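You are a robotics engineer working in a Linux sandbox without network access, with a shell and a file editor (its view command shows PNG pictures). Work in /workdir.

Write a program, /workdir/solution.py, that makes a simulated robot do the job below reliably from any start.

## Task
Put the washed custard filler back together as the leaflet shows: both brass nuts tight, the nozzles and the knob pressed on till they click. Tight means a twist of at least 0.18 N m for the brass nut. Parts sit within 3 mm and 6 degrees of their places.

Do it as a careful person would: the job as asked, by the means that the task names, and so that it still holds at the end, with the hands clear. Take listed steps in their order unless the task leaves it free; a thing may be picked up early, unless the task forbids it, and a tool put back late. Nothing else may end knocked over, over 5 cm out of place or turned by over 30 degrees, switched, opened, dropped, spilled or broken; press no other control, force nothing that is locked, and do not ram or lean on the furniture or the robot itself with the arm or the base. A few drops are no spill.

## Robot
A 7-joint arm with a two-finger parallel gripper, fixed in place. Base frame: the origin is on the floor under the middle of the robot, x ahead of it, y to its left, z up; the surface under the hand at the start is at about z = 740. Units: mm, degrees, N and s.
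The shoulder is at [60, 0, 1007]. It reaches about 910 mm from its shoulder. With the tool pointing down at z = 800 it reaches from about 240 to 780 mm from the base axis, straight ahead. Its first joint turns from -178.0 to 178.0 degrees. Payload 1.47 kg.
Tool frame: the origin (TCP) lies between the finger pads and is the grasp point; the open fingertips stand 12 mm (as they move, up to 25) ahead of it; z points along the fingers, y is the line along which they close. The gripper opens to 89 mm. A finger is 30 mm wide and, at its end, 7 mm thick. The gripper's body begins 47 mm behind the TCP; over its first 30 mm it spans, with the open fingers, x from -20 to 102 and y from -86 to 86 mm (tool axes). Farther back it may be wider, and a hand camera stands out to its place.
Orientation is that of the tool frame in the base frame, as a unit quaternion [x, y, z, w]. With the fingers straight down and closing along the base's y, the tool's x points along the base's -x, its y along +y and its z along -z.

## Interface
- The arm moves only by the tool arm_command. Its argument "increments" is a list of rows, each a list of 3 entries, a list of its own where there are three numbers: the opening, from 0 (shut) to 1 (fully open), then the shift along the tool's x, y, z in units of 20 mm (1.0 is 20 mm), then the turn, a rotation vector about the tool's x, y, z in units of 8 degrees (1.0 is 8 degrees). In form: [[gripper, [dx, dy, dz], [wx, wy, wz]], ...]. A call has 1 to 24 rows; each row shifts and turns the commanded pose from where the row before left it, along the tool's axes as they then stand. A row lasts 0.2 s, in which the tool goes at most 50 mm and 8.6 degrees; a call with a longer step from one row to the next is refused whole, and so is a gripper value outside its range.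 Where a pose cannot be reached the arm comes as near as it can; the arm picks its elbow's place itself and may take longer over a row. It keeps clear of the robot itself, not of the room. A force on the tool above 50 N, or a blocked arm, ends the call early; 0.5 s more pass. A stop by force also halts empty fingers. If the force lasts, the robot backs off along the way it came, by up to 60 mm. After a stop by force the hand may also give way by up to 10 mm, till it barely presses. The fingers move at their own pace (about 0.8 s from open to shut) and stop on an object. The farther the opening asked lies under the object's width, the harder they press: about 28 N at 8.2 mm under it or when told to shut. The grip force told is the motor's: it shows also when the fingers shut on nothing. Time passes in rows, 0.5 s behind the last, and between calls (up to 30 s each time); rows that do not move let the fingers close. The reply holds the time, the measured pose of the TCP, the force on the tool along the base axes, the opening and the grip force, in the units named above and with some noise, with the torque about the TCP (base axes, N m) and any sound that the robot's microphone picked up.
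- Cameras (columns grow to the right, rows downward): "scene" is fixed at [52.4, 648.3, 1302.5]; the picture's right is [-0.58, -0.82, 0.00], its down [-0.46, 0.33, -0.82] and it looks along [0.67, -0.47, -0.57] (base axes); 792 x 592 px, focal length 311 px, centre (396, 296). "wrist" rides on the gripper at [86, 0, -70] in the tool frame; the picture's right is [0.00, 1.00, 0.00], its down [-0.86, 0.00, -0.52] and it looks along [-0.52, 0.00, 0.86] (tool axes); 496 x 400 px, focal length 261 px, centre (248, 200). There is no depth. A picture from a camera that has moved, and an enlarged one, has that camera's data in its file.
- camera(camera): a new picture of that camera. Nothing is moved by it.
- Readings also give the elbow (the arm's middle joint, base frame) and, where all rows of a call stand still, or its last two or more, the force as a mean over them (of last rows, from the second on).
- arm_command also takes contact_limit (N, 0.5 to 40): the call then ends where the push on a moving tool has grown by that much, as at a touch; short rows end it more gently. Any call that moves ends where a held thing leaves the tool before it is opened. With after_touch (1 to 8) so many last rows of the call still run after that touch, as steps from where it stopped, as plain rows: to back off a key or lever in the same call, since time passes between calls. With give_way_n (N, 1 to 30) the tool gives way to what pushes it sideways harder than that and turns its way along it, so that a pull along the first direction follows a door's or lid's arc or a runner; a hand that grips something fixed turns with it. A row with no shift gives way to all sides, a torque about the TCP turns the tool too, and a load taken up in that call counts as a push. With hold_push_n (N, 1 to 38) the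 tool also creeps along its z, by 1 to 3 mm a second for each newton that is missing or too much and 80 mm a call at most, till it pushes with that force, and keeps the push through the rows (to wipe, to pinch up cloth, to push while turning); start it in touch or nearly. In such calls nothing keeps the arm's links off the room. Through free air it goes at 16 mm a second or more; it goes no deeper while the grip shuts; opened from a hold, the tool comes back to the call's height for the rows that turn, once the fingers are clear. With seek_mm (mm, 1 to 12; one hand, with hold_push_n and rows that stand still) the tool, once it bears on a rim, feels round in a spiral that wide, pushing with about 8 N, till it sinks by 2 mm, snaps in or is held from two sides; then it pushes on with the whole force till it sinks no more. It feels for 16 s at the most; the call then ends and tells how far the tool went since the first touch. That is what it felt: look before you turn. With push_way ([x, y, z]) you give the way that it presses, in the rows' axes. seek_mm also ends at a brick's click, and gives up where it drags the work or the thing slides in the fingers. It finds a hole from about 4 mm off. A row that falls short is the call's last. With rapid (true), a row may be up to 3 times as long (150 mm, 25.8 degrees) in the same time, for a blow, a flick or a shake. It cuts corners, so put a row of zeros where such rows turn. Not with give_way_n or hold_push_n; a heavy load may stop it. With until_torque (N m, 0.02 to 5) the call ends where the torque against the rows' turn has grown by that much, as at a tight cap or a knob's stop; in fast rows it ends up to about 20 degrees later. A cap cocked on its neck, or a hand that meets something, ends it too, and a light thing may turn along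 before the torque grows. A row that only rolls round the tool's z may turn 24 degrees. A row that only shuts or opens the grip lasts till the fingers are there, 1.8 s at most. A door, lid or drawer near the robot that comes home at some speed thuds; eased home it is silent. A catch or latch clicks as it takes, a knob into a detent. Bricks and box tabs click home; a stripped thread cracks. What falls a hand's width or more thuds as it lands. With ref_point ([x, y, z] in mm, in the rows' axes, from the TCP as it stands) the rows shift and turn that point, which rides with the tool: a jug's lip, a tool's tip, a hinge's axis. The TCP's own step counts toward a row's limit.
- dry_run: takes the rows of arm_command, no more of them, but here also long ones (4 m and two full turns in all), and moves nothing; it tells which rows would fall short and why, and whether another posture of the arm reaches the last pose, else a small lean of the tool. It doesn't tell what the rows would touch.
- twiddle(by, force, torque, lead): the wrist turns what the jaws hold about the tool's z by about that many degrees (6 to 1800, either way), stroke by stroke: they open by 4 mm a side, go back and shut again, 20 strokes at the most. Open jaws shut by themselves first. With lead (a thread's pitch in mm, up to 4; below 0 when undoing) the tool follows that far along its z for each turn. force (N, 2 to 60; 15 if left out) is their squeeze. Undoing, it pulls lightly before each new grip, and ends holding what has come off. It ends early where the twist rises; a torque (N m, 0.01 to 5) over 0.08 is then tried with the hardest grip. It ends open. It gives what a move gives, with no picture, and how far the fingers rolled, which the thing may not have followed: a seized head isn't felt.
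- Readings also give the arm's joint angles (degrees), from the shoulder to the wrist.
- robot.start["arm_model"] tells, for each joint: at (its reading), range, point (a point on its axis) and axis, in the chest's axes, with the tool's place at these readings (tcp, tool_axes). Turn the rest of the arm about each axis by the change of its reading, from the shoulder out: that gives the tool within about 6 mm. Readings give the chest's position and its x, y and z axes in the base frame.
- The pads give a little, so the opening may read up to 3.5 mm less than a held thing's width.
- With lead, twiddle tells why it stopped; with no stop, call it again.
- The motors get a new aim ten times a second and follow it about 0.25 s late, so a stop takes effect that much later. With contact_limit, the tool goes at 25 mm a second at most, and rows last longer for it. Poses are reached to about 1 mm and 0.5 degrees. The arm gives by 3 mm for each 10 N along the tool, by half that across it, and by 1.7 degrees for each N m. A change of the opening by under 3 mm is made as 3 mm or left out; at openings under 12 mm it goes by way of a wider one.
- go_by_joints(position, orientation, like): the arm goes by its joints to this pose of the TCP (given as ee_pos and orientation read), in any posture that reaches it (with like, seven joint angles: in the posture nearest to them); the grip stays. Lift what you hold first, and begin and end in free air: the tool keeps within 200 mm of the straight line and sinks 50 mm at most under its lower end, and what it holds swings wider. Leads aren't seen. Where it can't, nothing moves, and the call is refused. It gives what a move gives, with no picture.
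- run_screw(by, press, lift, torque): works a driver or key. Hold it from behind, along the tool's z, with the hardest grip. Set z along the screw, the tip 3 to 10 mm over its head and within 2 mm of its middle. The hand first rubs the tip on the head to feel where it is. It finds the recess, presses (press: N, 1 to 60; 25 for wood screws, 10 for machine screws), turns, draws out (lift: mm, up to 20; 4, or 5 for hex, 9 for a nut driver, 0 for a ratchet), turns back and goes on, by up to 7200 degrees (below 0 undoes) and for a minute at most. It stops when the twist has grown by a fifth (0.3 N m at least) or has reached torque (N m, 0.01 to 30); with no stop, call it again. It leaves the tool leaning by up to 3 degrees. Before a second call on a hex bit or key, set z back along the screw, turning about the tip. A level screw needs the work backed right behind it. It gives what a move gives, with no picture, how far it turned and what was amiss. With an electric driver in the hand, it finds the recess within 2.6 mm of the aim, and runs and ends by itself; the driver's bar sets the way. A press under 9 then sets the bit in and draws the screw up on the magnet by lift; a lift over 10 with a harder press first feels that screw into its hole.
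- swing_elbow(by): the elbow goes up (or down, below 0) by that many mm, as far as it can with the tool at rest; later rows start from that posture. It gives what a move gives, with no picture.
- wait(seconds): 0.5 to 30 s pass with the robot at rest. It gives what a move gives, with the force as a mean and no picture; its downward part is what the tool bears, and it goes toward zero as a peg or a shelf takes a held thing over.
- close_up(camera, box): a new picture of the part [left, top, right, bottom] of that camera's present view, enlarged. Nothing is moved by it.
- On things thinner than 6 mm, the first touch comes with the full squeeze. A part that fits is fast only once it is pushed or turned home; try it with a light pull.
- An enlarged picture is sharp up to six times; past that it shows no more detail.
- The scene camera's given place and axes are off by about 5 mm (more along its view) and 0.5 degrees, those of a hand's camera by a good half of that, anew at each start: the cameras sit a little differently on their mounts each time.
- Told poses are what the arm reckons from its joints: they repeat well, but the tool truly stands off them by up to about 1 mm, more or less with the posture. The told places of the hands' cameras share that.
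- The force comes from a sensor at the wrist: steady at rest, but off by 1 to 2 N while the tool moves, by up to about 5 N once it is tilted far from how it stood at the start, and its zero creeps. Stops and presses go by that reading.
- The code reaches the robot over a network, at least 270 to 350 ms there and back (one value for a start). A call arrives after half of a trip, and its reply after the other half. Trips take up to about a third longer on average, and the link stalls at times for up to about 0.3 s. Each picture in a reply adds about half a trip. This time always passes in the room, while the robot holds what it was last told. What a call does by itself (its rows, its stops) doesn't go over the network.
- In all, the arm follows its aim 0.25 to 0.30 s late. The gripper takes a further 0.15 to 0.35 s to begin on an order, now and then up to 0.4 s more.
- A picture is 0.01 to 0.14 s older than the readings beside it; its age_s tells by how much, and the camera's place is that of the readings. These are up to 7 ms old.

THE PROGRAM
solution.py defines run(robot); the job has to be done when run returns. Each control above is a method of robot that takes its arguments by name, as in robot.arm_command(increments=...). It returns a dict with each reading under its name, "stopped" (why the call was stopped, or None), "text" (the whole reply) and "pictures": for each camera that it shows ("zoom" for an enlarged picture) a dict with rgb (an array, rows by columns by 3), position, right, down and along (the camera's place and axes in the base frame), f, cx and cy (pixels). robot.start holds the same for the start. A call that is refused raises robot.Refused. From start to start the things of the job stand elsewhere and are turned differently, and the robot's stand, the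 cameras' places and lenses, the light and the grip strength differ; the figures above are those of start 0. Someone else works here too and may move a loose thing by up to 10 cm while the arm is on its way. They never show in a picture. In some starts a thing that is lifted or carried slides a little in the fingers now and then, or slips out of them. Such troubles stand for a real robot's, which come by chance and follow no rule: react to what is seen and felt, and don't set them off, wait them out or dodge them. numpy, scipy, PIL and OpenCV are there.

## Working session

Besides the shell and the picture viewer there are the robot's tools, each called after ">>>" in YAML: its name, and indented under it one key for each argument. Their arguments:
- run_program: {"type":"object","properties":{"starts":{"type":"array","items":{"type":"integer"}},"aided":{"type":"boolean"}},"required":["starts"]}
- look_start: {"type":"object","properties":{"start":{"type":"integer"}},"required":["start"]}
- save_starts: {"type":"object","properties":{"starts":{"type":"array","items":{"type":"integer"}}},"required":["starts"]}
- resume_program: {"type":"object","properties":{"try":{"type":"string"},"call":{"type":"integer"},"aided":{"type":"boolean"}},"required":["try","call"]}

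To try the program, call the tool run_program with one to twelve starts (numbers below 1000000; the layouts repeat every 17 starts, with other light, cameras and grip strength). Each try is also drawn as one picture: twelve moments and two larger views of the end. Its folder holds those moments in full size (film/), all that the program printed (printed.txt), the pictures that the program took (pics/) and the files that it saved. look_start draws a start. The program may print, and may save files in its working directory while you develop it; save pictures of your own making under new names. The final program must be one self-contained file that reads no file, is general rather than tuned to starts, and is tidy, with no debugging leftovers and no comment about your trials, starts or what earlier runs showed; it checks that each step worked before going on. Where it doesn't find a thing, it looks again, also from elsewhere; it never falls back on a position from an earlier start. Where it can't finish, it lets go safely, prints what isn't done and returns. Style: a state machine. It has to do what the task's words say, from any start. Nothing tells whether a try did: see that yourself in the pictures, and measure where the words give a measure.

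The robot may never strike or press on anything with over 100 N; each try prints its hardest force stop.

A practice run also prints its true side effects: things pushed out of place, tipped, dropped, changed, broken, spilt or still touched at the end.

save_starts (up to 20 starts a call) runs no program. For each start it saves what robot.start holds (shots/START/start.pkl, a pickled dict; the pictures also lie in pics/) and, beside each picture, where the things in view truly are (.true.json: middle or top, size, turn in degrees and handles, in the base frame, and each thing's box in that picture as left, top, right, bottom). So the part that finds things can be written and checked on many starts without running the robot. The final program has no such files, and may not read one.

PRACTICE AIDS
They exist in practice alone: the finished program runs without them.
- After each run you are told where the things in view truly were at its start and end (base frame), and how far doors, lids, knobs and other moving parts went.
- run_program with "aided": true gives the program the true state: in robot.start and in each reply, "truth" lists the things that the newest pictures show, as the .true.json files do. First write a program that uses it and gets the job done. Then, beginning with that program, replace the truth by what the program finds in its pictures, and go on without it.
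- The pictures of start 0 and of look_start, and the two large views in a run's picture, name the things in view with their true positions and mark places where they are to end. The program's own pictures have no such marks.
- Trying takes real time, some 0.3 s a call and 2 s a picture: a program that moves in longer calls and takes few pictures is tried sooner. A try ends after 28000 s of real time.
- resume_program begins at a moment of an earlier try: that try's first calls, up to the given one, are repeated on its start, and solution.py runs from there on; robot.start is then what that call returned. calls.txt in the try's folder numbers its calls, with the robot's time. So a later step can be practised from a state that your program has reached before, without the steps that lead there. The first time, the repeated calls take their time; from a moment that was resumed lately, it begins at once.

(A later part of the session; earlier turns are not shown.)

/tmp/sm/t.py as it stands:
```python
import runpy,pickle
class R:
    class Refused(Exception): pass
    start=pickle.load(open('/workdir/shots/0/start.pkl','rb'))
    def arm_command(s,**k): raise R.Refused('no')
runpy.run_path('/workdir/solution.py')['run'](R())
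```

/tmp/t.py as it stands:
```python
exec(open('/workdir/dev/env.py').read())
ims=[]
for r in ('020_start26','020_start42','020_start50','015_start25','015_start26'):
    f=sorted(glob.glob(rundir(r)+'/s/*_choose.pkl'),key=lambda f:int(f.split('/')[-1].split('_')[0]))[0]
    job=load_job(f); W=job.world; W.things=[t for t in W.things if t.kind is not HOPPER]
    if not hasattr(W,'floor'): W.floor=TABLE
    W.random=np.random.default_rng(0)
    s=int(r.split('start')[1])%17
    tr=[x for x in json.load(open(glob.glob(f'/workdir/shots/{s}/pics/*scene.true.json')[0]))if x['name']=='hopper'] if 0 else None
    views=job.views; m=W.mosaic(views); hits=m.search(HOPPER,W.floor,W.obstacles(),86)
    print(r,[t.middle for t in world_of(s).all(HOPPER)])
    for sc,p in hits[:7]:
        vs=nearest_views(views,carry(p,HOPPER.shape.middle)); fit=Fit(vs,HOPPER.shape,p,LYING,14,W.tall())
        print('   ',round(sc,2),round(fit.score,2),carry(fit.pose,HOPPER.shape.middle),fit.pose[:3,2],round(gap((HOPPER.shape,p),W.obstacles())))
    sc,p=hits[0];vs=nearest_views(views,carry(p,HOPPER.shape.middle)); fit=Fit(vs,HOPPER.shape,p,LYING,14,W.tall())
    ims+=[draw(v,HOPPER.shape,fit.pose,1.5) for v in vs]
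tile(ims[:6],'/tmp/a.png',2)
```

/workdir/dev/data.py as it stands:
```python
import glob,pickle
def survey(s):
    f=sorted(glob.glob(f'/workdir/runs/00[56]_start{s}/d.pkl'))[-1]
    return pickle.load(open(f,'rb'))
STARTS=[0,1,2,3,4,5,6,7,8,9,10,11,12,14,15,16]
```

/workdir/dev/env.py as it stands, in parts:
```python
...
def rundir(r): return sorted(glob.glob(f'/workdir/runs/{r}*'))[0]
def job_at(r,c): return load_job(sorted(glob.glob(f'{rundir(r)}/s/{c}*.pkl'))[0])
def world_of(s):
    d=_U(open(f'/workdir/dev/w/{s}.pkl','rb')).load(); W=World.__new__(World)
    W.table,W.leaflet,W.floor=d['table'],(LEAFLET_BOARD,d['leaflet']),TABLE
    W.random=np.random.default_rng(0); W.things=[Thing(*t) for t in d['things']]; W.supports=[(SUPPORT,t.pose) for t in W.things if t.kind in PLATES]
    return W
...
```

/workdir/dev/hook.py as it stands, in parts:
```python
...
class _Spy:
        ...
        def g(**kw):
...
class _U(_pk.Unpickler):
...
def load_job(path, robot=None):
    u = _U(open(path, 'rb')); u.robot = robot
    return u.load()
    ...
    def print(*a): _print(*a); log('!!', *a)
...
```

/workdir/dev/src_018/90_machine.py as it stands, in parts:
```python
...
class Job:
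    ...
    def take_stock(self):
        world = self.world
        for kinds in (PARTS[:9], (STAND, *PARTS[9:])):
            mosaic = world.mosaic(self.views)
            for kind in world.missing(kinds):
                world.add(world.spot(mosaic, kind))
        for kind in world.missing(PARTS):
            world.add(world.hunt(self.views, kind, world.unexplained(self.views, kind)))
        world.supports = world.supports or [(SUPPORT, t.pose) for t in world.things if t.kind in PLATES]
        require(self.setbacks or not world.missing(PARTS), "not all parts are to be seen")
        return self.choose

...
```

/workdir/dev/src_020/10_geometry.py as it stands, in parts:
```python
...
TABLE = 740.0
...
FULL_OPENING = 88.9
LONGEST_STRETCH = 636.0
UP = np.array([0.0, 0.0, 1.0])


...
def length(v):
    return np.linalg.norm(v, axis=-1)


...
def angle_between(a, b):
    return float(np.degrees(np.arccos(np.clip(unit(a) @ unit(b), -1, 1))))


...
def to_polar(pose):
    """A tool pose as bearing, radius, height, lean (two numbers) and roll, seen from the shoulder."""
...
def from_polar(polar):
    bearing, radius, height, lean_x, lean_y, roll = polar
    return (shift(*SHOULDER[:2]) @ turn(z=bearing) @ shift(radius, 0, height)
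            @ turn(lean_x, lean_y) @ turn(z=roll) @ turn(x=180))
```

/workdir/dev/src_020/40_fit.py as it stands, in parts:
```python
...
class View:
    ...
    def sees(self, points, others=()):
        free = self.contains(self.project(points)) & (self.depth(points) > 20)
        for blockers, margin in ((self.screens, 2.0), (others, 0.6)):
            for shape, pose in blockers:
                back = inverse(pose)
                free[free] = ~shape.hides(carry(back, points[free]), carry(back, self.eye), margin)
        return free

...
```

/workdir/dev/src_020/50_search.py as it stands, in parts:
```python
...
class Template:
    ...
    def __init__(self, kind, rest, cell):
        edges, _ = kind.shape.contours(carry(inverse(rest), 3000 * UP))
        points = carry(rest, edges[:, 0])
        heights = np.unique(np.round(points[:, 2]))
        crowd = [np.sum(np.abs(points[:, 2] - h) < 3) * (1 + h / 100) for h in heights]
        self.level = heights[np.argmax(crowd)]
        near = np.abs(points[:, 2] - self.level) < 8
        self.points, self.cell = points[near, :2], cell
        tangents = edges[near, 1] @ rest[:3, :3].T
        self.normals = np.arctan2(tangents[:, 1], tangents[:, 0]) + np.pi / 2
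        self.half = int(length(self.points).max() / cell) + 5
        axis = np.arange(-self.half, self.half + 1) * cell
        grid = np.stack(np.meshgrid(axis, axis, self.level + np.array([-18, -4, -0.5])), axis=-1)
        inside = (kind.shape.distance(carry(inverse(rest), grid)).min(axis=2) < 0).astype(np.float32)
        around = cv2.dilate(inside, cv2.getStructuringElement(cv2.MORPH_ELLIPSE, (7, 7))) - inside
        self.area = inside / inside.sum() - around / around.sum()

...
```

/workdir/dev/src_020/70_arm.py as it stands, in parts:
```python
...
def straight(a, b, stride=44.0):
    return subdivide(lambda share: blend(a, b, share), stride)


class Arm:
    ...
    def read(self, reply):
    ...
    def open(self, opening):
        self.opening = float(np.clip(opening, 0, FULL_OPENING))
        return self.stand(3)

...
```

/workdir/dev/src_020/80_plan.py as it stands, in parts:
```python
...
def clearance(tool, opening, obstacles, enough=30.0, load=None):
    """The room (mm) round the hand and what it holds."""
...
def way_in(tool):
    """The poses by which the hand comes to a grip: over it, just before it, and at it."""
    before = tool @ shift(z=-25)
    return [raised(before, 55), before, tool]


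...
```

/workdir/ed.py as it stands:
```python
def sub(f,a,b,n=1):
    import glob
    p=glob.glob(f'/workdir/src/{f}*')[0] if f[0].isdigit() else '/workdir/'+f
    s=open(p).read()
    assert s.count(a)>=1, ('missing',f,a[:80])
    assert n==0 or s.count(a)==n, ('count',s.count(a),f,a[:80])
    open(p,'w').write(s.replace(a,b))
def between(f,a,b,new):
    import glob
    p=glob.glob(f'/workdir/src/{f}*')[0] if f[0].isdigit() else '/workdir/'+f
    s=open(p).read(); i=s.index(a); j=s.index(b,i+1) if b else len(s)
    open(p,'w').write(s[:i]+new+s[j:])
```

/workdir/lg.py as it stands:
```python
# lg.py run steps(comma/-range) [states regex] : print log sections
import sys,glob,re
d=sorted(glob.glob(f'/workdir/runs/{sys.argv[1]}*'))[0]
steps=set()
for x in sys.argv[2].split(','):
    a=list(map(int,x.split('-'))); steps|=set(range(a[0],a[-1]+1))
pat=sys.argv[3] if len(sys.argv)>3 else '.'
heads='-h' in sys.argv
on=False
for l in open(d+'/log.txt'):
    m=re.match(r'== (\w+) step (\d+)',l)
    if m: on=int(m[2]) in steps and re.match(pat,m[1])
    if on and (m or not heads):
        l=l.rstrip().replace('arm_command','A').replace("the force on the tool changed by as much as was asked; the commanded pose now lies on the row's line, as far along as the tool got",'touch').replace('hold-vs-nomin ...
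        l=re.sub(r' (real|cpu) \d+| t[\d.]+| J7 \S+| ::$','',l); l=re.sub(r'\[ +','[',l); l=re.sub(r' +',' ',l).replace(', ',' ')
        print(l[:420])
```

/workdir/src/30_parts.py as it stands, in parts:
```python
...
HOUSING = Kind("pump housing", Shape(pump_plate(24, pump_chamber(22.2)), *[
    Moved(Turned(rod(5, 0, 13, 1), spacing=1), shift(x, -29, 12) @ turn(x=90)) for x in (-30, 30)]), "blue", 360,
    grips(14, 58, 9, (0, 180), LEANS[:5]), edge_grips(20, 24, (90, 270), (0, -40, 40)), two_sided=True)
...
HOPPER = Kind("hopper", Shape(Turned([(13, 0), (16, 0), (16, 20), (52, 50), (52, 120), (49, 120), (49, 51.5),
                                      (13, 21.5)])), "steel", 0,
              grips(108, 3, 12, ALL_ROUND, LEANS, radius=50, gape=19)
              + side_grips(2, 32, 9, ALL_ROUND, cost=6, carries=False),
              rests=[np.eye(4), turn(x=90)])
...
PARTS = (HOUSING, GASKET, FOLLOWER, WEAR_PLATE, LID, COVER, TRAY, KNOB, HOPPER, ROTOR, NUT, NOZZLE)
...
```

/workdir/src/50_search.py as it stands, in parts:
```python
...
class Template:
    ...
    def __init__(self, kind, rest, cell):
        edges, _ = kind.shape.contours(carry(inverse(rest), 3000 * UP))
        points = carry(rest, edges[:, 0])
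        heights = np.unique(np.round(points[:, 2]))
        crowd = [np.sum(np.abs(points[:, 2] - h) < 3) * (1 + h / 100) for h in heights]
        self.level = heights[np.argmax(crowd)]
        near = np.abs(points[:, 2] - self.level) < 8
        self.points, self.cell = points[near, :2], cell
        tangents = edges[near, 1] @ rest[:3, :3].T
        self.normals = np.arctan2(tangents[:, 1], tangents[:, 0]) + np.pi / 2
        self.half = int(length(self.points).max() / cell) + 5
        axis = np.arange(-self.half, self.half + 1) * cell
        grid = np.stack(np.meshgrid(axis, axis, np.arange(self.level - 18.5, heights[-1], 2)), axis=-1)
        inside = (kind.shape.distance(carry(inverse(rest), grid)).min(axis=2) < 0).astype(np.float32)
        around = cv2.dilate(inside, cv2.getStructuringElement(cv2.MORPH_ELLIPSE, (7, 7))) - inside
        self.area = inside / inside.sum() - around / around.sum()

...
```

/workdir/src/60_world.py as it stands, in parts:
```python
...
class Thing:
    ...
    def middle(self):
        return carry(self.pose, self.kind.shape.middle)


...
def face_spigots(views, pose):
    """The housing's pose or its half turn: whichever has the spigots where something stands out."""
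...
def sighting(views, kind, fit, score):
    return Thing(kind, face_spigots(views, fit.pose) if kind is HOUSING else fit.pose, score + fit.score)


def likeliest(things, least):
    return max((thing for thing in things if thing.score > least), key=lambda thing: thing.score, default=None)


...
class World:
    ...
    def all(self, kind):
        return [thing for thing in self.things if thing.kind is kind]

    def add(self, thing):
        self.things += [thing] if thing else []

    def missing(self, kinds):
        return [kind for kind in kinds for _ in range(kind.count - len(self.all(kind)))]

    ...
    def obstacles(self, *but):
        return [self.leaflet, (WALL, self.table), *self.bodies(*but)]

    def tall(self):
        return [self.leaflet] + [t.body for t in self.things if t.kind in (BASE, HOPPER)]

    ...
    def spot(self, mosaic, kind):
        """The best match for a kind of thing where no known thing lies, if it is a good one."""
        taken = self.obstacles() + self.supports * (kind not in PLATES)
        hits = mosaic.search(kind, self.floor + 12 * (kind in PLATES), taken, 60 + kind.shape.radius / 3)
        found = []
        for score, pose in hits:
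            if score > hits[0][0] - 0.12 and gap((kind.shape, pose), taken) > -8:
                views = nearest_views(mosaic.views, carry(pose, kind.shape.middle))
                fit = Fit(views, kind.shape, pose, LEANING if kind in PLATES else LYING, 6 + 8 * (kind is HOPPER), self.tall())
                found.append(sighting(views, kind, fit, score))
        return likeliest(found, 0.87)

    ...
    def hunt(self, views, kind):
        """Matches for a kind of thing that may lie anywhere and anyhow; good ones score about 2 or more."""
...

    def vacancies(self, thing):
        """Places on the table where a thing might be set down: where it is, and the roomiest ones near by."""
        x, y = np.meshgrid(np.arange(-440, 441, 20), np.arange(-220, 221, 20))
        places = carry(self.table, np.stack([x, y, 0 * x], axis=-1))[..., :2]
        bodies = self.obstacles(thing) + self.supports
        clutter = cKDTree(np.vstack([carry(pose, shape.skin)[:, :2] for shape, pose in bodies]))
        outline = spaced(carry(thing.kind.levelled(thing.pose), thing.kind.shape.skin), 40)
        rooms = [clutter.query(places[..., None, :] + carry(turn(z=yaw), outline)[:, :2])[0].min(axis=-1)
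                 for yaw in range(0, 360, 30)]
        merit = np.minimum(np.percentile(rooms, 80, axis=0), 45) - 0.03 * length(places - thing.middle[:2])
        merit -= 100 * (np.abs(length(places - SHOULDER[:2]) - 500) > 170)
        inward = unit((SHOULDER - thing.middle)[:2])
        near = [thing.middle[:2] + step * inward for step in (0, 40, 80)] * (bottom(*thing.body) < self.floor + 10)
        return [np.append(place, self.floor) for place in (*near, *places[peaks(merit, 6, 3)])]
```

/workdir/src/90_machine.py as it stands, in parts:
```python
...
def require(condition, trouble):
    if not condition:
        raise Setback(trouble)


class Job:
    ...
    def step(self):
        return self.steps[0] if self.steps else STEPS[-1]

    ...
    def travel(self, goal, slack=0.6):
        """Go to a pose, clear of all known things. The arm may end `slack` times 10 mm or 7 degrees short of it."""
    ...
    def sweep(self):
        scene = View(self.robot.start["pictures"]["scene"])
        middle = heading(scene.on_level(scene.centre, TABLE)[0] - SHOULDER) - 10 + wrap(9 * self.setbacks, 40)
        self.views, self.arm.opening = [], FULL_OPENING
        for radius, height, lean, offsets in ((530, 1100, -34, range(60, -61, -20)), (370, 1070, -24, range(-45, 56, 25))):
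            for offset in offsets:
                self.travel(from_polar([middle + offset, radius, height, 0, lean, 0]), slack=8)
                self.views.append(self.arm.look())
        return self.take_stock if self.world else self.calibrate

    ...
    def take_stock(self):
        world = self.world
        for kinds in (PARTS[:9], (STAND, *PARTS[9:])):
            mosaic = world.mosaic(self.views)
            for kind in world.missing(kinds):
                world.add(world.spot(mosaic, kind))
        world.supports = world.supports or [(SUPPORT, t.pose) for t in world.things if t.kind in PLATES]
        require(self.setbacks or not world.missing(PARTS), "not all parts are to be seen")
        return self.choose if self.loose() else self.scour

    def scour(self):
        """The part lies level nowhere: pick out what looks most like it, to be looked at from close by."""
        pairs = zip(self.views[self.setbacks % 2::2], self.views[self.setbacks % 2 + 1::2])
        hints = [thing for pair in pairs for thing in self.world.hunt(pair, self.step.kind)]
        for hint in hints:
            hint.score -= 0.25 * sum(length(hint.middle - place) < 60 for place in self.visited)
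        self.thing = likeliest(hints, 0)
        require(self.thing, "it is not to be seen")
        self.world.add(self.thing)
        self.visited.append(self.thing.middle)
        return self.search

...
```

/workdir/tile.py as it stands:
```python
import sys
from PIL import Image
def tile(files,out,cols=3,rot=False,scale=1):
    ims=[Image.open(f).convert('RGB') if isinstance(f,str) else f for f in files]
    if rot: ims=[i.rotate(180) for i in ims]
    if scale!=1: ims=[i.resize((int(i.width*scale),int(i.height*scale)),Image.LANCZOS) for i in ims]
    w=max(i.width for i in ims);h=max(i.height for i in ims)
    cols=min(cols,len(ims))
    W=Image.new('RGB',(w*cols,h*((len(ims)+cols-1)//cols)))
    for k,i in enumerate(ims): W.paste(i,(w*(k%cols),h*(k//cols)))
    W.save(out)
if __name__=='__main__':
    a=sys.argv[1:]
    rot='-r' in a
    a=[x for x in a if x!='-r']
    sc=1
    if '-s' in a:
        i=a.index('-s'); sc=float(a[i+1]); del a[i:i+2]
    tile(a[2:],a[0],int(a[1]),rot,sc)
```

```bash
cd /workdir && export OMP_NUM_THREADS=1 && cat > /tmp/e.py <<'E'
from ed import *
sub('50','np.arange(self.level - 18.5, heights[-1], 2))','self.level + np.array([-18, -4, -0.5]))')
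E
PYTHONPATH=. python3 /tmp/e.py; python3 /tmp/t.py > /tmp/o1.txt & cat > /tmp/t3.py <<'E'
exec(open('/workdir/dev/env.py').read())
cv2.setNumThreads(1)
for r in ('020_start26','020_start42','020_start50','015_start25','015_start26'):
    f=sorted(glob.glob(rundir(r)+'/s/*_choose.pkl'),key=lambda f:int(f.split('/')[-1].split('_')[0]))[0]
    job=load_job(f); W=job.world; W.things=[t for t in W.things if t.kind is not HOPPER]
    if not hasattr(W,'floor'): W.floor=TABLE
    W.random=np.random.default_rng(0)
    true=world_of(int(r.split('start')[1])%17).all(HOPPER)[0]; t=time.time(); out=[]
    for pair in zip(job.views,job.views[1:]):
        H=W.hunt(pair,HOPPER); ok=[h.score for h in H if length(h.middle-true.middle)<15 and angle_between(h.pose[:3,2],true.pose[:3,2])<12]; bad=[h.score for h in H if h.score not in ok]
        out.append(f"{sum(v.sees(true.middle[None])[0] for v in pair)}:{max(ok,default=0):.2f}/{max(bad,default=0):.2f}")
    print(r,round(time.time()-t),*out)
E
python3 /tmp/t3.py; wait; cat /tmp/o1.txt
```

```text
020_start26 60 0:0.00/1.03 0:0.00/0.00 0:0.00/0.00 1:1.48/1.21 2:1.66/1.39 2:1.88/1.31 2:1.57/1.11 2:1.48/1.11 1:0.00/0.00 0:0.00/0.00 0:0.00/0.88
020_start42 52 0:0.00/0.91 0:0.00/0.00 1:0.00/1.00 2:1.69/1.42 2:0.00/1.36 1:1.35/1.11 0:0.00/0.00 0:0.00/0.00 0:0.00/0.00 0:0.00/1.12 0:0.00/0.83
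020_start50 56 0:0.00/0.00 1:0.00/1.02 2:1.40/0.00 2:1.64/1.22 2:1.69/1.35 1:0.00/0.88 0:0.00/1.14 1:0.00/0.00 2:0.00/0.99 1:0.00/0.00 0:0.00/0.00
015_start25 52 0:0.00/1.05 0:0.00/1.02 1:1.42/1.15 2:1.58/1.23 2:1.41/1.16 1:0.00/0.96 0:0.00/0.00 0:0.00/0.00 0:0.00/0.97 0:0.00/1.06 0:0.00/0.00
015_start26 53 0:0.00/1.01 0:0.00/0.94 1:0.00/1.06 2:1.50/1.19 2:1.70/1.26 2:2.01/1.33 2:1.61/1.18 2:1.30/0.00 1:1.26/0.88 0:0.00/0.89 0:0.00/0.00
020_start26 [array([667.85, 104.82, 791.95])]
    0.17 0.58 [667.98 106.03 791.7 ] [ 0.18 -0.98 -0.  ] 12
    0.12 0.15 [682.24  82.24 791.58] [-0.83  0.55 -0.  ] 8
    0.12 0.1 [720.71  95.9  799.59] [ 0. -0.  1.] -5
    0.12 0.42 [677.08  56.95 791.67] [-0.18  0.98  0.  ] 5
    0.11 0.09 [215.04 725.39 799.61] [0. 0. 1.] 7
    0.11 0.1 [960.67 191.99 791.6 ] [-0.96  0.27  0.  ] 30
    0.11 0.12 [511.34 134.37 791.58] [-0.97  0.23  0.  ] -3
020_start42 [array([747.45, 338.46, 792.34])]
    0.12 0.55 [744.16 339.25 791.79] [0.91 0.41 0.  ] 30
    0.11 0.1 [182.27 752.38 799.82] [-0. -0.  1.] 5
    0.11 0.09 [900.75 230.18 791.81] [-0.71  0.7  -0.  ] 30
    0.11 0.16 [749.75 315.46 791.86] [ 1.   0.1 -0. ] 30
    0.11 0.09 [913.24 217.37 791.81] [-0.71  0.7  -0.  ] 30
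    0.1 0.1 [731.5   33.12 791.79] [-0.68  0.73 -0.  ] 30
    0.1 0.09 [891.8  198.71 791.85] [-0.68  0.74  0.  ] 27
020_start50 [array([553.45, 410.69, 791.6 ])]
    0.15 0.62 [556.34 411.87 792.45] [0.38 0.92 0.  ] 30
    0.12 0.11 [464.54 457.83 792.5 ] [0.16 0.99 0.  ] -15
    0.11 0.11 [840.91 224.44 792.52] [-0.66  0.75  0.  ] 30
    0.11 0.14 [439.16 477.68 792.48] [1.   0.05 0.  ] -21
    0.1 0.13 [445.36 474.66 792.49] [ 0.1   0.99 -0.  ] -21
    0.1 0.14 [543.84 558.26 792.5 ] [ 0.03 -1.    0.  ] -1
    0.1 0.11 [282.43 489.25 800.51] [0. 0. 1.] -8
015_start25 [array([747.45, 338.46, 792.34])]
    0.13 0.5 [744.85 337.16 791.93] [ 0.91  0.41 -0.  ] 30
    0.13 0.08 [624.85 540.65 791.99] [ 0. -1. -0.] 6
    0.11 0.23 [261.14 869.14 792.01] [ 0.1  -0.99  0.  ] -66
    0.11 0.15 [746.8  319.14 791.98] [ 1.    0.08 -0.  ] 30
    0.11 0.27 [265.58 263.43 791.98] [0.64 0.77 0.  ] -3
    0.11 0.13 [886.87 196.01 791.9 ] [-0.7   0.71 -0.  ] 30
    0.1 0.11 [184.29 764.97 800.02] [-0.  0.  1.] 1
015_start26 [array([667.85, 104.82, 791.95])]
    0.18 0.61 [667.22 105.74 791.89] [ 0.18 -0.98 -0.  ] 12
    0.13 0.07 [939.63 175.12 791.68] [-0.76  0.65 -0.  ] 30
    0.12 0.43 [676.67  56.78 791.8 ] [-0.18  0.98  0.  ] 12
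    0.12 0.1 [721.98  92.23 799.7 ] [ 0. -0.  1.] -7
    0.12 0.16 [681.7   90.76 791.69] [-0.87  0.49  0.  ] 11
    0.11 0.1 [725.64  69.81 799.66] [ 0. -0.  1.] -1
    0.11 0.09 [912.46 150.91 791.7 ] [-0.8  0.6 -0. ] 30
```

```bash
cd /workdir && export OMP_NUM_THREADS=1 && cat > /tmp/e.py <<'E'
from ed import *
sub('60','''    return Thing(kind, face_spigots(views, fit.pose) if kind is HOUSING else fit.pose, score + fit.score)
''','''    """A thing found by a search and a fit. Steel mirrors the table, and is given a head start for that."""
    pose = face_spigots(views, fit.pose) if kind is HOUSING else fit.pose
    return Thing(kind, pose, score + fit.score + 0.25 * (kind.colour == "steel"))
''')
sub('60','6 + 8 * (kind is HOPPER), self.tall())','14 if kind is HOPPER else 6, self.tall())')
sub('60','''    def vacancies(self''','''    def comb(self, views, kind):
        return [thing for pair in zip(views, views[1:]) for thing in self.hunt(pair, kind)]

    def vacancies(self''')
sub('90','''        require(self.setbacks or not world.missing(PARTS), "not all parts are to be seen")
''','''        for kind in world.missing(PARTS):
            world.add(likeliest(world.comb(self.views, kind), 1.8))
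        require(self.setbacks or not world.missing(PARTS), "not all parts are to be seen")
''')
sub('90','''        pairs = zip(self.views[self.setbacks % 2::2], self.views[self.setbacks % 2 + 1::2])
        hints = [thing for pair in pairs for thing in self.world.hunt(pair, self.step.kind)]
''','''        hints = self.world.comb(self.views, self.step.kind)
''')
sub('90','''                self.travel(from_polar([middle + offset, radius, height, 0, lean, 0]), slack=8)
''','''                bearing = np.clip(middle + offset, -WIDEST_BEARING, WIDEST_BEARING)
                self.travel(from_polar([bearing, radius, height, 0, lean, 0]), slack=8)
''')
sub('10','LONGEST_STRETCH = 636.0\n','LONGEST_STRETCH = 636.0\nWIDEST_BEARING = 106.0\n')
E
PYTHONPATH=. python3 /tmp/e.py; python3 lg.py 020_start26 12 '(?!search|scour|sweep|take_stock|find_base)' | cut -c1-230
```

```text
== choose step 12 hopper call 434
!! hopper choose: it is not to be seen
== recover step 12 hopper call 434
 #435 A[1] p[39.6 468.7 959.9] F[0.48 0.61 -0.45] T[-0.01 0.03 0.08] w88.8 g0.1
== choose step 12 hopper call 478
== approach step 12 hopper call 478
 #480 A[17] p[723.1 30.4 898.0] F[0.2 0.7 -0.5] T[0.09 -0.08 0.09] w21.6 g0.2
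 fit HOPPER v[481] score 0.77 n597 at [673.71 102.82 791.81] moved [-0.6 -0.06 0.21] [0.02 0.02 -0.08]
 fit HOPPER v[481] score 0.77 n597 at [673.73 102.79 791.85] moved [-0.58 -0.08 0.3 ] [-0.09 0.92 -0.08]
 fit HOPPER v[481] score 0.77 n596 at [673.72 102.79 791.85] moved [-0.59 -0.08 0.3 ] [-0.07 0.84 -0.07]
 #482 A[3] p[724.2 30.3 845.9] F[0.4 0.4 2.7] T[0.11 -0.05 0.06] w22.4 g0.0
== pick step 12 hopper call 482
 fit HOPPER v[483] score 0.62 n513 at [676.64 104.16 792.16] moved [2.93 1.35 0.57] [-0.1 -0.04 0.17]
 fit HOPPER v[483] score 0.65 n507 at [676.84 104.03 792.3 ] moved [3.13 1.21 0.49] [2.16 -8.38 0.05]
 fit HOPPER v[483] score 0.61 n510 at [676.69 104.12 792.22] moved [2.98 1.3 0.41] [1.41 -5.44 0.14]
 #484 A[6] {cl: 5} p[730.1 51.3 830.9] F[1.7 -0.5 2.1] T[0.15 -0.06 0.07] w23.2 g0.0
 #485 A[3] p[729.9 51.7 832.1] F[1.61 -0.37 3.12] T[0.21 -0.05 0.06] w0.0 g18.8
!! hopper pick: the fingers missed it
== recover step 12 hopper call 485
 #486 A[1] p[729.9 51.8 832.1] F[1.78 -0.61 4.09] T[0.22 -0.06 0.05] w0.0 g18.1
 #487 A[3] p[730.0 51.3 833.2] F[1.02 0.43 1.94] T[0.13 -0.06 0.05] w22.4 g0.1
 #488 A[4] p[725.8 31.8 898.2] F[-0.1 1.1 -0.9] T[0.1 -0.1 0.05] w22.0 g0.1
== choose step 12 hopper call 494
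== approach step 12 hopper call 494
 #496 A[18] p[706.3 41.9 891.0] F[0.1 0.5 -0.5] T[0.13 -0.09 0.08] w22.0 g0.0
 fit HOPPER v[497] score 0.79 n585 at [667.45 124.84 791.97] moved [-0.64 0.15 0.38] [0.01 0. -0.07]
 fit HOPPER v[497] score 0.79 n586 at [667.47 124.8 792.02] moved [-0.62 0.1 0.54] [-0.07 0.64 -0.07]
 fit HOPPER v[497] score 0.79 n586 at [667.47 124.8 792.02] moved [-0.62 0.1 0.54] [-0.07 0.64 -0.07]
 #498 A[3] p[705.2 42.0 837.2] F[-0.2 0.8 0.4] T[0.02 -0.1 0.03] w22.0 g0.0
== pick step 12 hopper call 498
 fit HOPPER v[499] score 0.68 n466 at [673.4 127.57 792.77] moved [5.95 2.73 1.19] [-0.17 -0.01 0.47]
 fit HOPPER v[499] score 0.70 n470 at [673.43 127.47 793. ] moved [5.97 2.63 1.03] [0.09 -0.64 0.46]
 fit HOPPER v[499] score 0.70 n470 at [673.43 127.47 793. ] moved [5.97 2.63 1.03] [0.08 -0.62 0.46]
 #500 A[7] {cl: 5} p[716.7 66.1 826.0] F[0.0 0.4 -0.4] T[0.11 -0.09 0.09] w22.0 g0.0
 #501 A[3] p[716.5 65.8 826.0] F[-0.36 0.4 -0.46] T[0.15 -0.03 0.13] w6.8 g25.0
== lift step 12 hopper call 501 H [-0.9 0. -0.14] [0. 0. 0.] to-seat [254.57 38.73 -69.85] [-19.62 97.85 -75.09]
 #502 A[4] p[716.3 65.6 866.4] F[0.2 0.6 -3.1] T[0.0 -0.19 0.09] w6.8 g25.5
 fit HOPPER v[503] score 0.34 n480 at [674.23 127.37 832.83] moved [0.8 -0.13 -0.5 ] [0.18 -0.22 -0.06]
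 fit HOPPER v[503] score 0.74 n483 at [674.26 124.37 831.78] moved [0.82 -3.13 -1.56] [-5.21 -3.63 -0.42]
== carry step 12 hopper call 503 H [-6.68 -1.5 -3.48] [-0.34 4.98 -3.95] to-seat [259. 38.4 -37.02] [-14.88 91.82 -75.9 ]
 #505 A[24] p[491.3 348.2 1025.0] F[0.6 0.3 -3.0] T[0.09 0.09 0.04] w6.8 g24.6
 #506 A[3] p[430.0 382.0 1019.8] F[0.5 0.3 -3.3] T[0.1 0.09 0.04] w6.8 g24.8
== align step 12 hopper call 506 H [-6.68 -1.5 -3.48] [-0.34 4.98 -3.95] to-seat [-0.38 0.02 33.52] [0.07 -0.02 0.08]
 fit HOPPER v[507] score 0.75 n479 at [465.08 349.97 954.49] moved [-0.45 1.19 -0.84] [1.36 0.29 -1. ]
 fit HOPPER v[507] score 0.75 n477 at [465.12 349.96 954.41] moved [-0.41 1.17 -0.92] [1.37 0.31 -1.98]
 fit BASE v[508] score 0.55 n337 at [463.34 345.32 808.74] moved [1.15 0.69 0.05] [-0. 0. -0.36]
 fit BASE v[508] score 0.63 n309 at [458.87 340.74 808.79] moved [-3.33 -3.9 0.1 ] [0.06 -0.08 -0.05]
 fit COVER v[509] score 0.60 n76 at [462.23 344.31 865.86] moved [-0.1 0.07 0.06] [0. -0. -0.03]
 fit COVER v[509] score 0.61 n77 at [462.22 344.31 865.84] moved [-0.11 0.07 0.05] [-0.01 0.01 -0.36]
!! hopper align: it has shifted
== recover step 12 hopper call 509 H [-6.17 -1.53 -3.31] [0.24 5.67 -2.48] to-seat [-3.04 6.81 32.65] [0.63 1.17 -0.96]
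 #510 A[1] p[430.2 381.9 1019.7] F[0.53 0.28 -3.2] T[0.09 0.09 0.04] w6.8 g24.4
 #511 A[1] p[430.4 381.5 1039.2] F[0.3 0.4 -3.0] T[0.07 0.06 0.03] w6.8 g25.0
 fit HOPPER v[512] score 0.75 n475 at [465.41 349.42 974.04] moved [0.05 -0. -0.04] [0.04 -0.01 -0.1 ]
 fit HOPPER v[512] score 0.75 n476 at [465.41 349.42 974.03] moved [0.06 -0. -0.04] [0.04 -0. -0.2 ]
== carry step 12 hopper call 512 H [-6.1 -1.49 -3.25] [0.21 5.7 -2.39] to-seat [-2.42 6.69 52.19] [0.67 1.2 -1.08]
 #514 A[4] p[426.6 377.9 1020.0] F[0.6 0.4 -3.2] T[0.07 0.1 0.04] w6.8 g24.9
== align step 12 hopper call 514 H [-6.1 -1.49 -3.25] [0.21 5.7 -2.39] to-seat [0.22 0.37 33.71] [-0.14 -0.1 0.17]
 fit HOPPER v[515] score 0.78 n467 at [463.05 345.21 955.68] moved [0.01 0. -0.01] [-0.01 -0. 0.02]
 fit HOPPER v[515] score 0.78 n467 at [463.05 345.21 955.68] moved [0.02 0. -0.01] [-0.01 -0. 0.09]
 fit BASE v[516] score 0.68 n342 at [459.02 340.81 808.98] moved [0.15 0.08 0.19] [0.03 -0.03 -0. ]
 fit BASE v[516] score 0.69 n342 at [459.03 340.83 808.89] moved [0.17 0.09 0.1 ] [0.12 -0.1 -0.01]
 fit COVER v[517] score 0.64 n85 at [462.55 344.43 866.14] moved [0.2 0.08 0.09] [-0. 0.01 -0.16]
 fit COVER v[517] score 0.66 n81 at [462.47 344.38 866.1 ] moved [0.12 0.03 0.05] [-0.01 0.03 -0.31]
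 #518 A[3] {cl: 12} p[426.8 378.4 1006.7] F[0.4 0.4 -3.0] T[0.07 0.08 0.03] w6.8 g24.8
== insert step 12 hopper call 518 H [-6.11 -1.49 -3.24] [0.21 5.7 -2.41] to-seat [-0.1 0.82 20.16] [0.14 -0.13 -0.13]
 #519 A[6] {cl: 6} p[426.6 377.5 986.8] F[-0.3 0.6 0.5] T[0.0 0.11 0.03] w6.8 g24.2
== release step 12 hopper call 519 H [-6.11 -1.49 -3.24] [0.21 5.7 -2.41] to-seat [0.24 0.43 0.23] [0.31 -0.08 -0.08]
 #520 A[3] p[426.4 377.5 986.7] F[0.47 0.44 -0.7] T[-0.01 0.02 0.04] w22.0 g0.1
 #521 A[4] p[418.2 370.2 1062.5] F[0.3 0.1 -0.4] T[0.03 -0.02 0.04] w22.0 g0.1
== verify step 12 hopper call 521
 fit HOPPER v[522] score 0.75 n587 at [463.06 344.2 922.32] moved [0.76 -0.32 0.17] [0.13 0.13 3.69]
 fit HOPPER v[522] score 0.78 n575 at [463.02 344.29 922.47] moved [0.71 -0.22 0.32] [0.21 0.18 -6.4 ]
== next_step step 12 hopper call 522
```

```bash
cd /workdir && export OMP_NUM_THREADS=1 && grep -n "WIDEST_BEARING\|def comb\|def rub_in" src/*.py && cat > /tmp/t.py <<'E'
exec(open('/workdir/dev/env.py').read())
for r,c in (('020_start26','482_'),('020_start26','498_')):
    job=job_at(r,c); t=job.thing; g=job.grip
    over,before,tool=way_in(t.pose@g.tool)
    print(r,c,'polar',to_polar(tool),'closing axis',tool[:3,1])
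    print('  to the hopper itself',[round(float(clearance(p,g.opening,[t.body])),1) for p in [over]+straight(over,before,8)+straight(before,tool,6)])
    print('  to the others      ',[round(float(clearance(p,g.opening,job.world.obstacles(t))),1) for p in [over]+straight(over,before,8)+straight(before,tool,6)])
E
python3 /tmp/t.py; python3 show.py 020_start26 481 483 497 499 503 -s 1.2
```

```text
src/10_geometry.py:14:WIDEST_BEARING = 106.0
src/60_world.py:160:    def comb(self, views, kind):
src/90_machine.py:203:                bearing = np.clip(middle + offset, -WIDEST_BEARING, WIDEST_BEARING)
src/90_machine.py:326:    def rub_in(self):
020_start26 482_ polar [  4.33 667.59 829.59  53.22 -12.19 -65.08] closing axis [-0.83 -0.23 -0.5 ]
  to the hopper itself [22.1, 17.5, 13.2, 9.2, 5.5, 0.2, -1.8, 0.0, 0.8, -0.2, 0.0, -0.5, -0.8]
  to the others       [30.0, 30.0, 30.0, 30.0, 30.0, 30.0, 30.0, 30.0, 30.0, 30.0, 30.0, 30.0, 30.0]
020_start26 498_ polar [  5.53 653.37 826.12  59.46 -19.88 -74.25] closing axis [-0.86 -0.07 -0.5 ]
  to the hopper itself [19.1, 15.3, 11.7, 8.1, 4.4, 0.8, -1.2, 2.5, 2.5, 2.8, 2.7, 2.1, 2.1]
  to the others       [30.0, 30.0, 30.0, 30.0, 30.0, 30.0, 30.0, 30.0, 29.1, 28.4, 27.7, 27.7, 27.7]
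```

View /tmp/a.png

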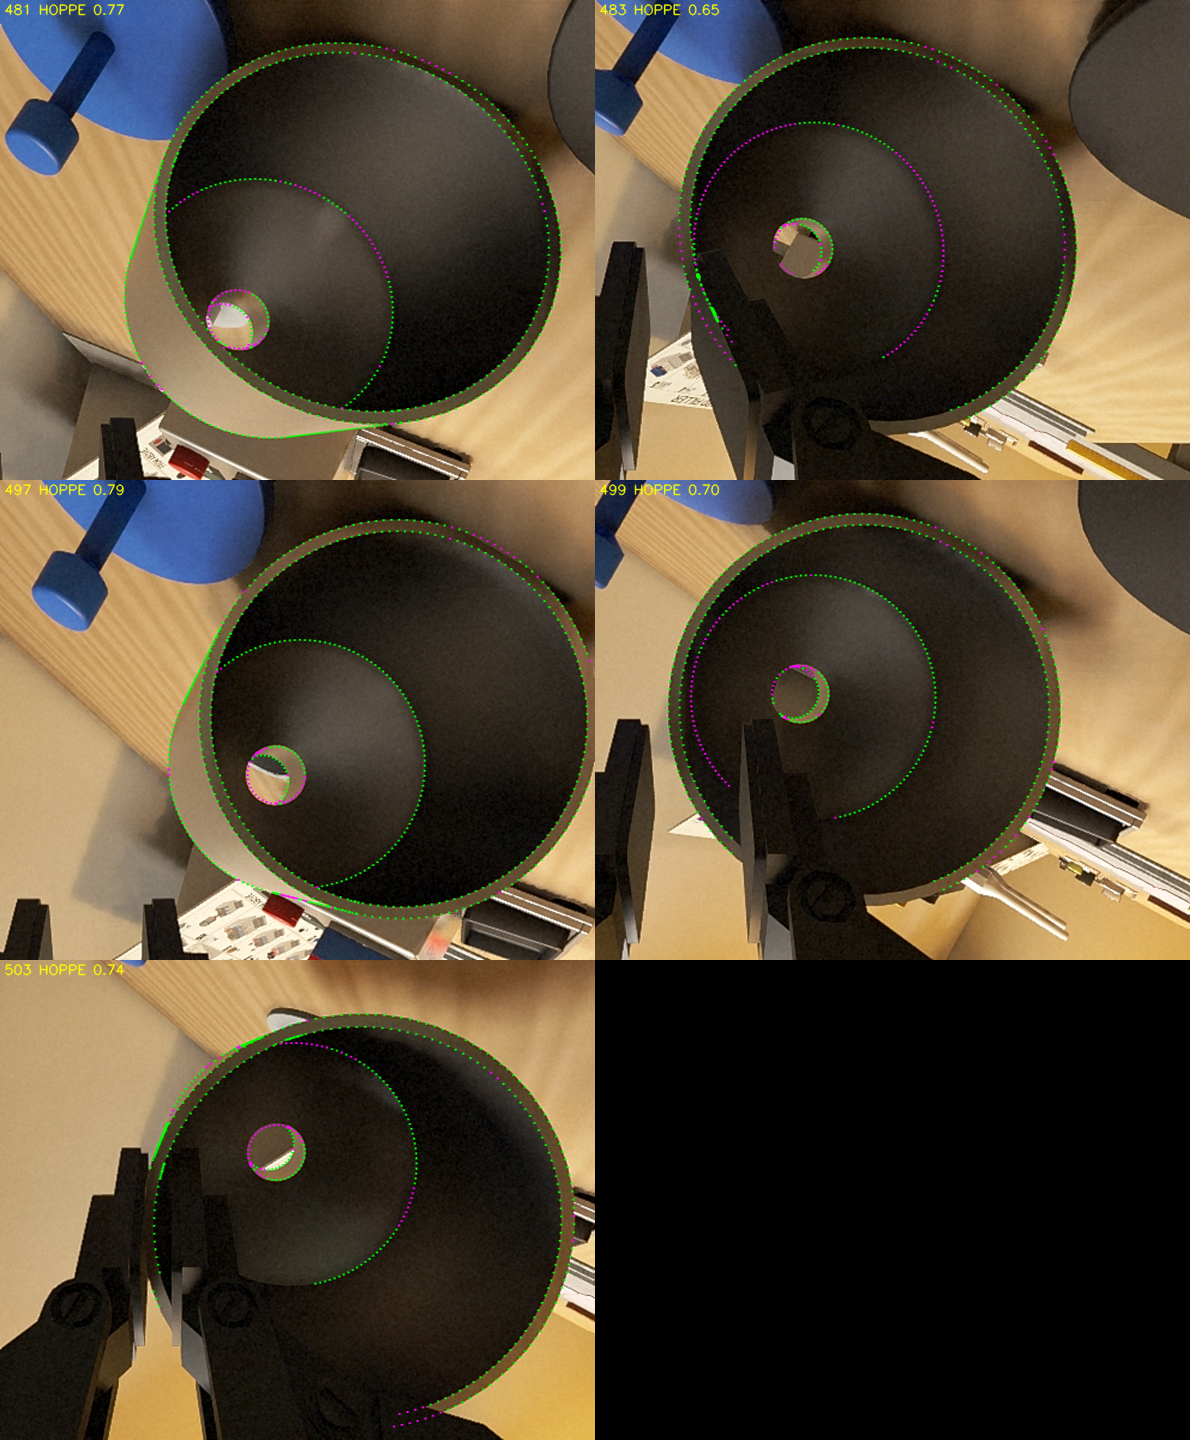

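```bash
cd /workdir && python3 lg.py 020_start50 12 '(?!search|scour|sweep|take_stock|find_base)' | grep -v 'fit HOPPER\|fit COVER' | cut -c1-200
```

```text
== choose step 12 hopper call 323
!! hopper choose: it is not to be seen
== recover step 12 hopper call 323
 #324 A[1] p[331.2 334.9 936.8] F[-0.64 0.21 0.19] T[-0.01 -0.08 0.0] w31.7 g0.0
== recover step 12 hopper call 366
 #367 A[1] p[488.5 426.4 959.7] F[-1.14 0.09 -0.33] T[0.02 -0.18 -0.04] w88.7 g0.1
== choose step 12 hopper call 409
== approach step 12 hopper call 409
 #411 A[7] p[506.3 372.1 888.9] F[-0.9 0.8 -0.5] T[-0.09 -0.12 0.01] w46.1 g0.0
 #413 A[3] p[504.7 374.9 833.8] F[-1.0 1.0 -0.3] T[-0.14 -0.14 0.02] w46.1 g0.1
== pick step 12 hopper call 413
 #415 A[6] {cl: 5} p[504.2 374.5 809.5] F[-0.8 1.1 -0.4] T[-0.16 -0.12 0.01] w46.1 g0.1
 #416 A[3] p[504.5 375.5 809.1] F[-1.02 0.69 -0.07] T[-0.1 -0.13 0.01] w32.4 g27.8
== lift step 12 hopper call 416 H [-0.39 0. -0.07] [0. 0. 0.] to-seat [-60.01 0.85 59.62] [0.29 89.88 0.85]
 #417 A[1] p[504.1 375.2 814.1] F[-1.2 0.8 -3.4] T[-0.2 -0.03 0.0] w32.4 g28.0
== carry step 12 hopper call 418 H [-0.21 0.24 0.77] [0.02 0.19 -0.03] to-seat [-59.85 6.56 60.79] [0.32 89.8 0.68]
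== set_down step 12 hopper call 418 H [-0.21 0.24 0.77] [0.02 0.19 -0.03] to-seat [-59.85 6.56 60.79] [0.32 89.8 0.68]
 #420 A[18] p[518.4 455.6 816.4] F[-0.9 0.5 -0.6] T[-0.24 -0.24 0.01] w32.4 g27.8
 #421 A[2] {cl: 6} p[519.2 455.6 808.9] F[-1.2 1.1 -0.1] T[-0.24 -0.21 0.01] w32.4 g28.5
 #422 A[3] p[518.8 456.0 808.5] F[-0.72 0.92 -0.05] T[-0.13 -0.11 0.01] w46.1 g0.1
 #423 A[4] p[518.6 455.3 888.3] F[-1.0 0.8 -0.4] T[-0.1 -0.15 0.01] w46.1 g0.0
== choose step 12 hopper call 423
== approach step 12 hopper call 423
 #425 A[13] p[628.4 357.6 892.9] F[-1.6 -0.4 -0.6] T[0.11 -0.05 -0.18] w22.0 g0.1
 #427 A[3] p[629.2 357.3 837.5] F[-1.5 -0.6 -0.5] T[0.13 -0.07 -0.16] w22.0 g0.1
== pick step 12 hopper call 427
 #429 A[6] {cl: 5} p[625.8 381.2 826.7] F[-1.4 -0.4 -0.4] T[0.08 -0.05 -0.15] w22.0 g0.1
 #430 A[3] p[625.9 380.8 826.7] F[-1.77 -0.64 -0.46] T[0.08 -0.07 -0.12] w6.8 g28.1
== lift step 12 hopper call 430 H [-0.89 0. -0.13] [0. 0. 0.] to-seat [-36.48 -189.61 -72.2 ] [71.45 -65.6 -66.84]
 #431 A[4] p[625.8 381.1 867.4] F[-1.2 -0.1 -3.1] T[0.01 -0.21 -0.11] w6.8 g27.8
== carry step 12 hopper call 432 H [-8.41 -0.56 -1.01] [-1.13 1.61 -5.6 ] to-seat [-37.1 -185.61 -34.41] [67.07 -63.52 -63.39]
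 #434 A[24] p[329.4 415.5 1030.7] F[-1.0 -0.1 -3.1] T[0.09 -0.05 -0.05] w6.5 g27.9
 #435 A[2] p[294.7 407.4 1025.6] F[-1.0 -0.2 -2.9] T[0.12 -0.02 -0.03] w6.5 g27.7
== align step 12 hopper call 435 H [-8.41 -0.56 -1.01] [-1.13 1.61 -5.6 ] to-seat [-0.46 0.14 34.48] [-0.14 -0.09 -0.03]
 fit BASE v[437] score 0.71 n245 at [336.85 386.25 810.04] moved [-0.42 0.17 0.05] [0.01 -0.01 -0.21]
 fit BASE v[437] score 0.72 n247 at [336.69 386.27 810.01] moved [-0.59 0.18 0.03] [0.04 -0.02 -0.33]
!! hopper align: it has shifted
== recover step 12 hopper call 438 H [-6.41 -0.8 1.35] [-0.32 3.25 -1.19] to-seat [6.04 -0.22 31.32] [-0.06 -3.38 -3.23]
 #439 A[1] p[295.1 407.5 1025.5] F[-1.07 -0.08 -2.91] T[0.12 -0.01 -0.03] w6.5 g27.5
 #440 A[1] p[294.6 407.6 1044.6] F[-1.1 0.5 -2.9] T[0.04 -0.04 -0.07] w6.5 g27.6
== carry step 12 hopper call 441 H [-6.38 -0.79 1.34] [-0.31 3.28 -1.19] to-seat [6.2 -0.41 50.56] [-0.06 -3.38 -3.22]
 #443 A[4] p[293.3 406.5 1025.8] F[-1.0 0.3 -2.9] T[0.05 -0.01 -0.04] w6.5 g27.6
== align step 12 hopper call 443 H [-6.38 -0.79 1.34] [-0.31 3.28 -1.19] to-seat [-0.08 -0.59 33.84] [-0.34 -0.09 -0.33]
 fit BASE v[445] score 0.70 n289 at [336.9 386.12 810.03] moved [0.04 -0.13 -0. ] [-0.02 0. -0.11]
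 fit BASE v[445] score 0.70 n288 at [336.81 386.14 810.04] moved [-0.04 -0.12 0. ] [-0.09 -0.04 -0.18]
 #447 A[3] {cl: 12} p[293.9 406.9 1011.4] F[-0.8 0.3 -3.2] T[0.06 0.0 -0.03] w6.5 g28.2
== insert step 12 hopper call 447 H [-6.32 -0.83 1.26] [-0.29 3.33 -1.14] to-seat [0.33 -0.12 19.25] [0.23 -0.08 0.28]
 #448 A[6] {cl: 6} p[293.9 406.9 992.1] F[-1.6 0.4 -1.2] T[0.05 -0.03 -0.05] w6.5 g27.9
== release step 12 hopper call 448 H [-6.32 -0.83 1.26] [-0.29 3.33 -1.14] to-seat [0.27 0.1 -0.05] [0.23 -0.08 0.28]
 #449 A[3] p[293.8 406.7 991.2] F[-1.35 0.19 -0.11] T[0.03 -0.16 -0.04] w22.0 g0.0
 #450 A[4] p[287.7 395.8 1067.8] F[-1.0 0.3 -0.5] T[0.03 -0.15 -0.05] w22.0 g0.1
== verify step 12 hopper call 450
== next_step step 12 hopper call 451
```

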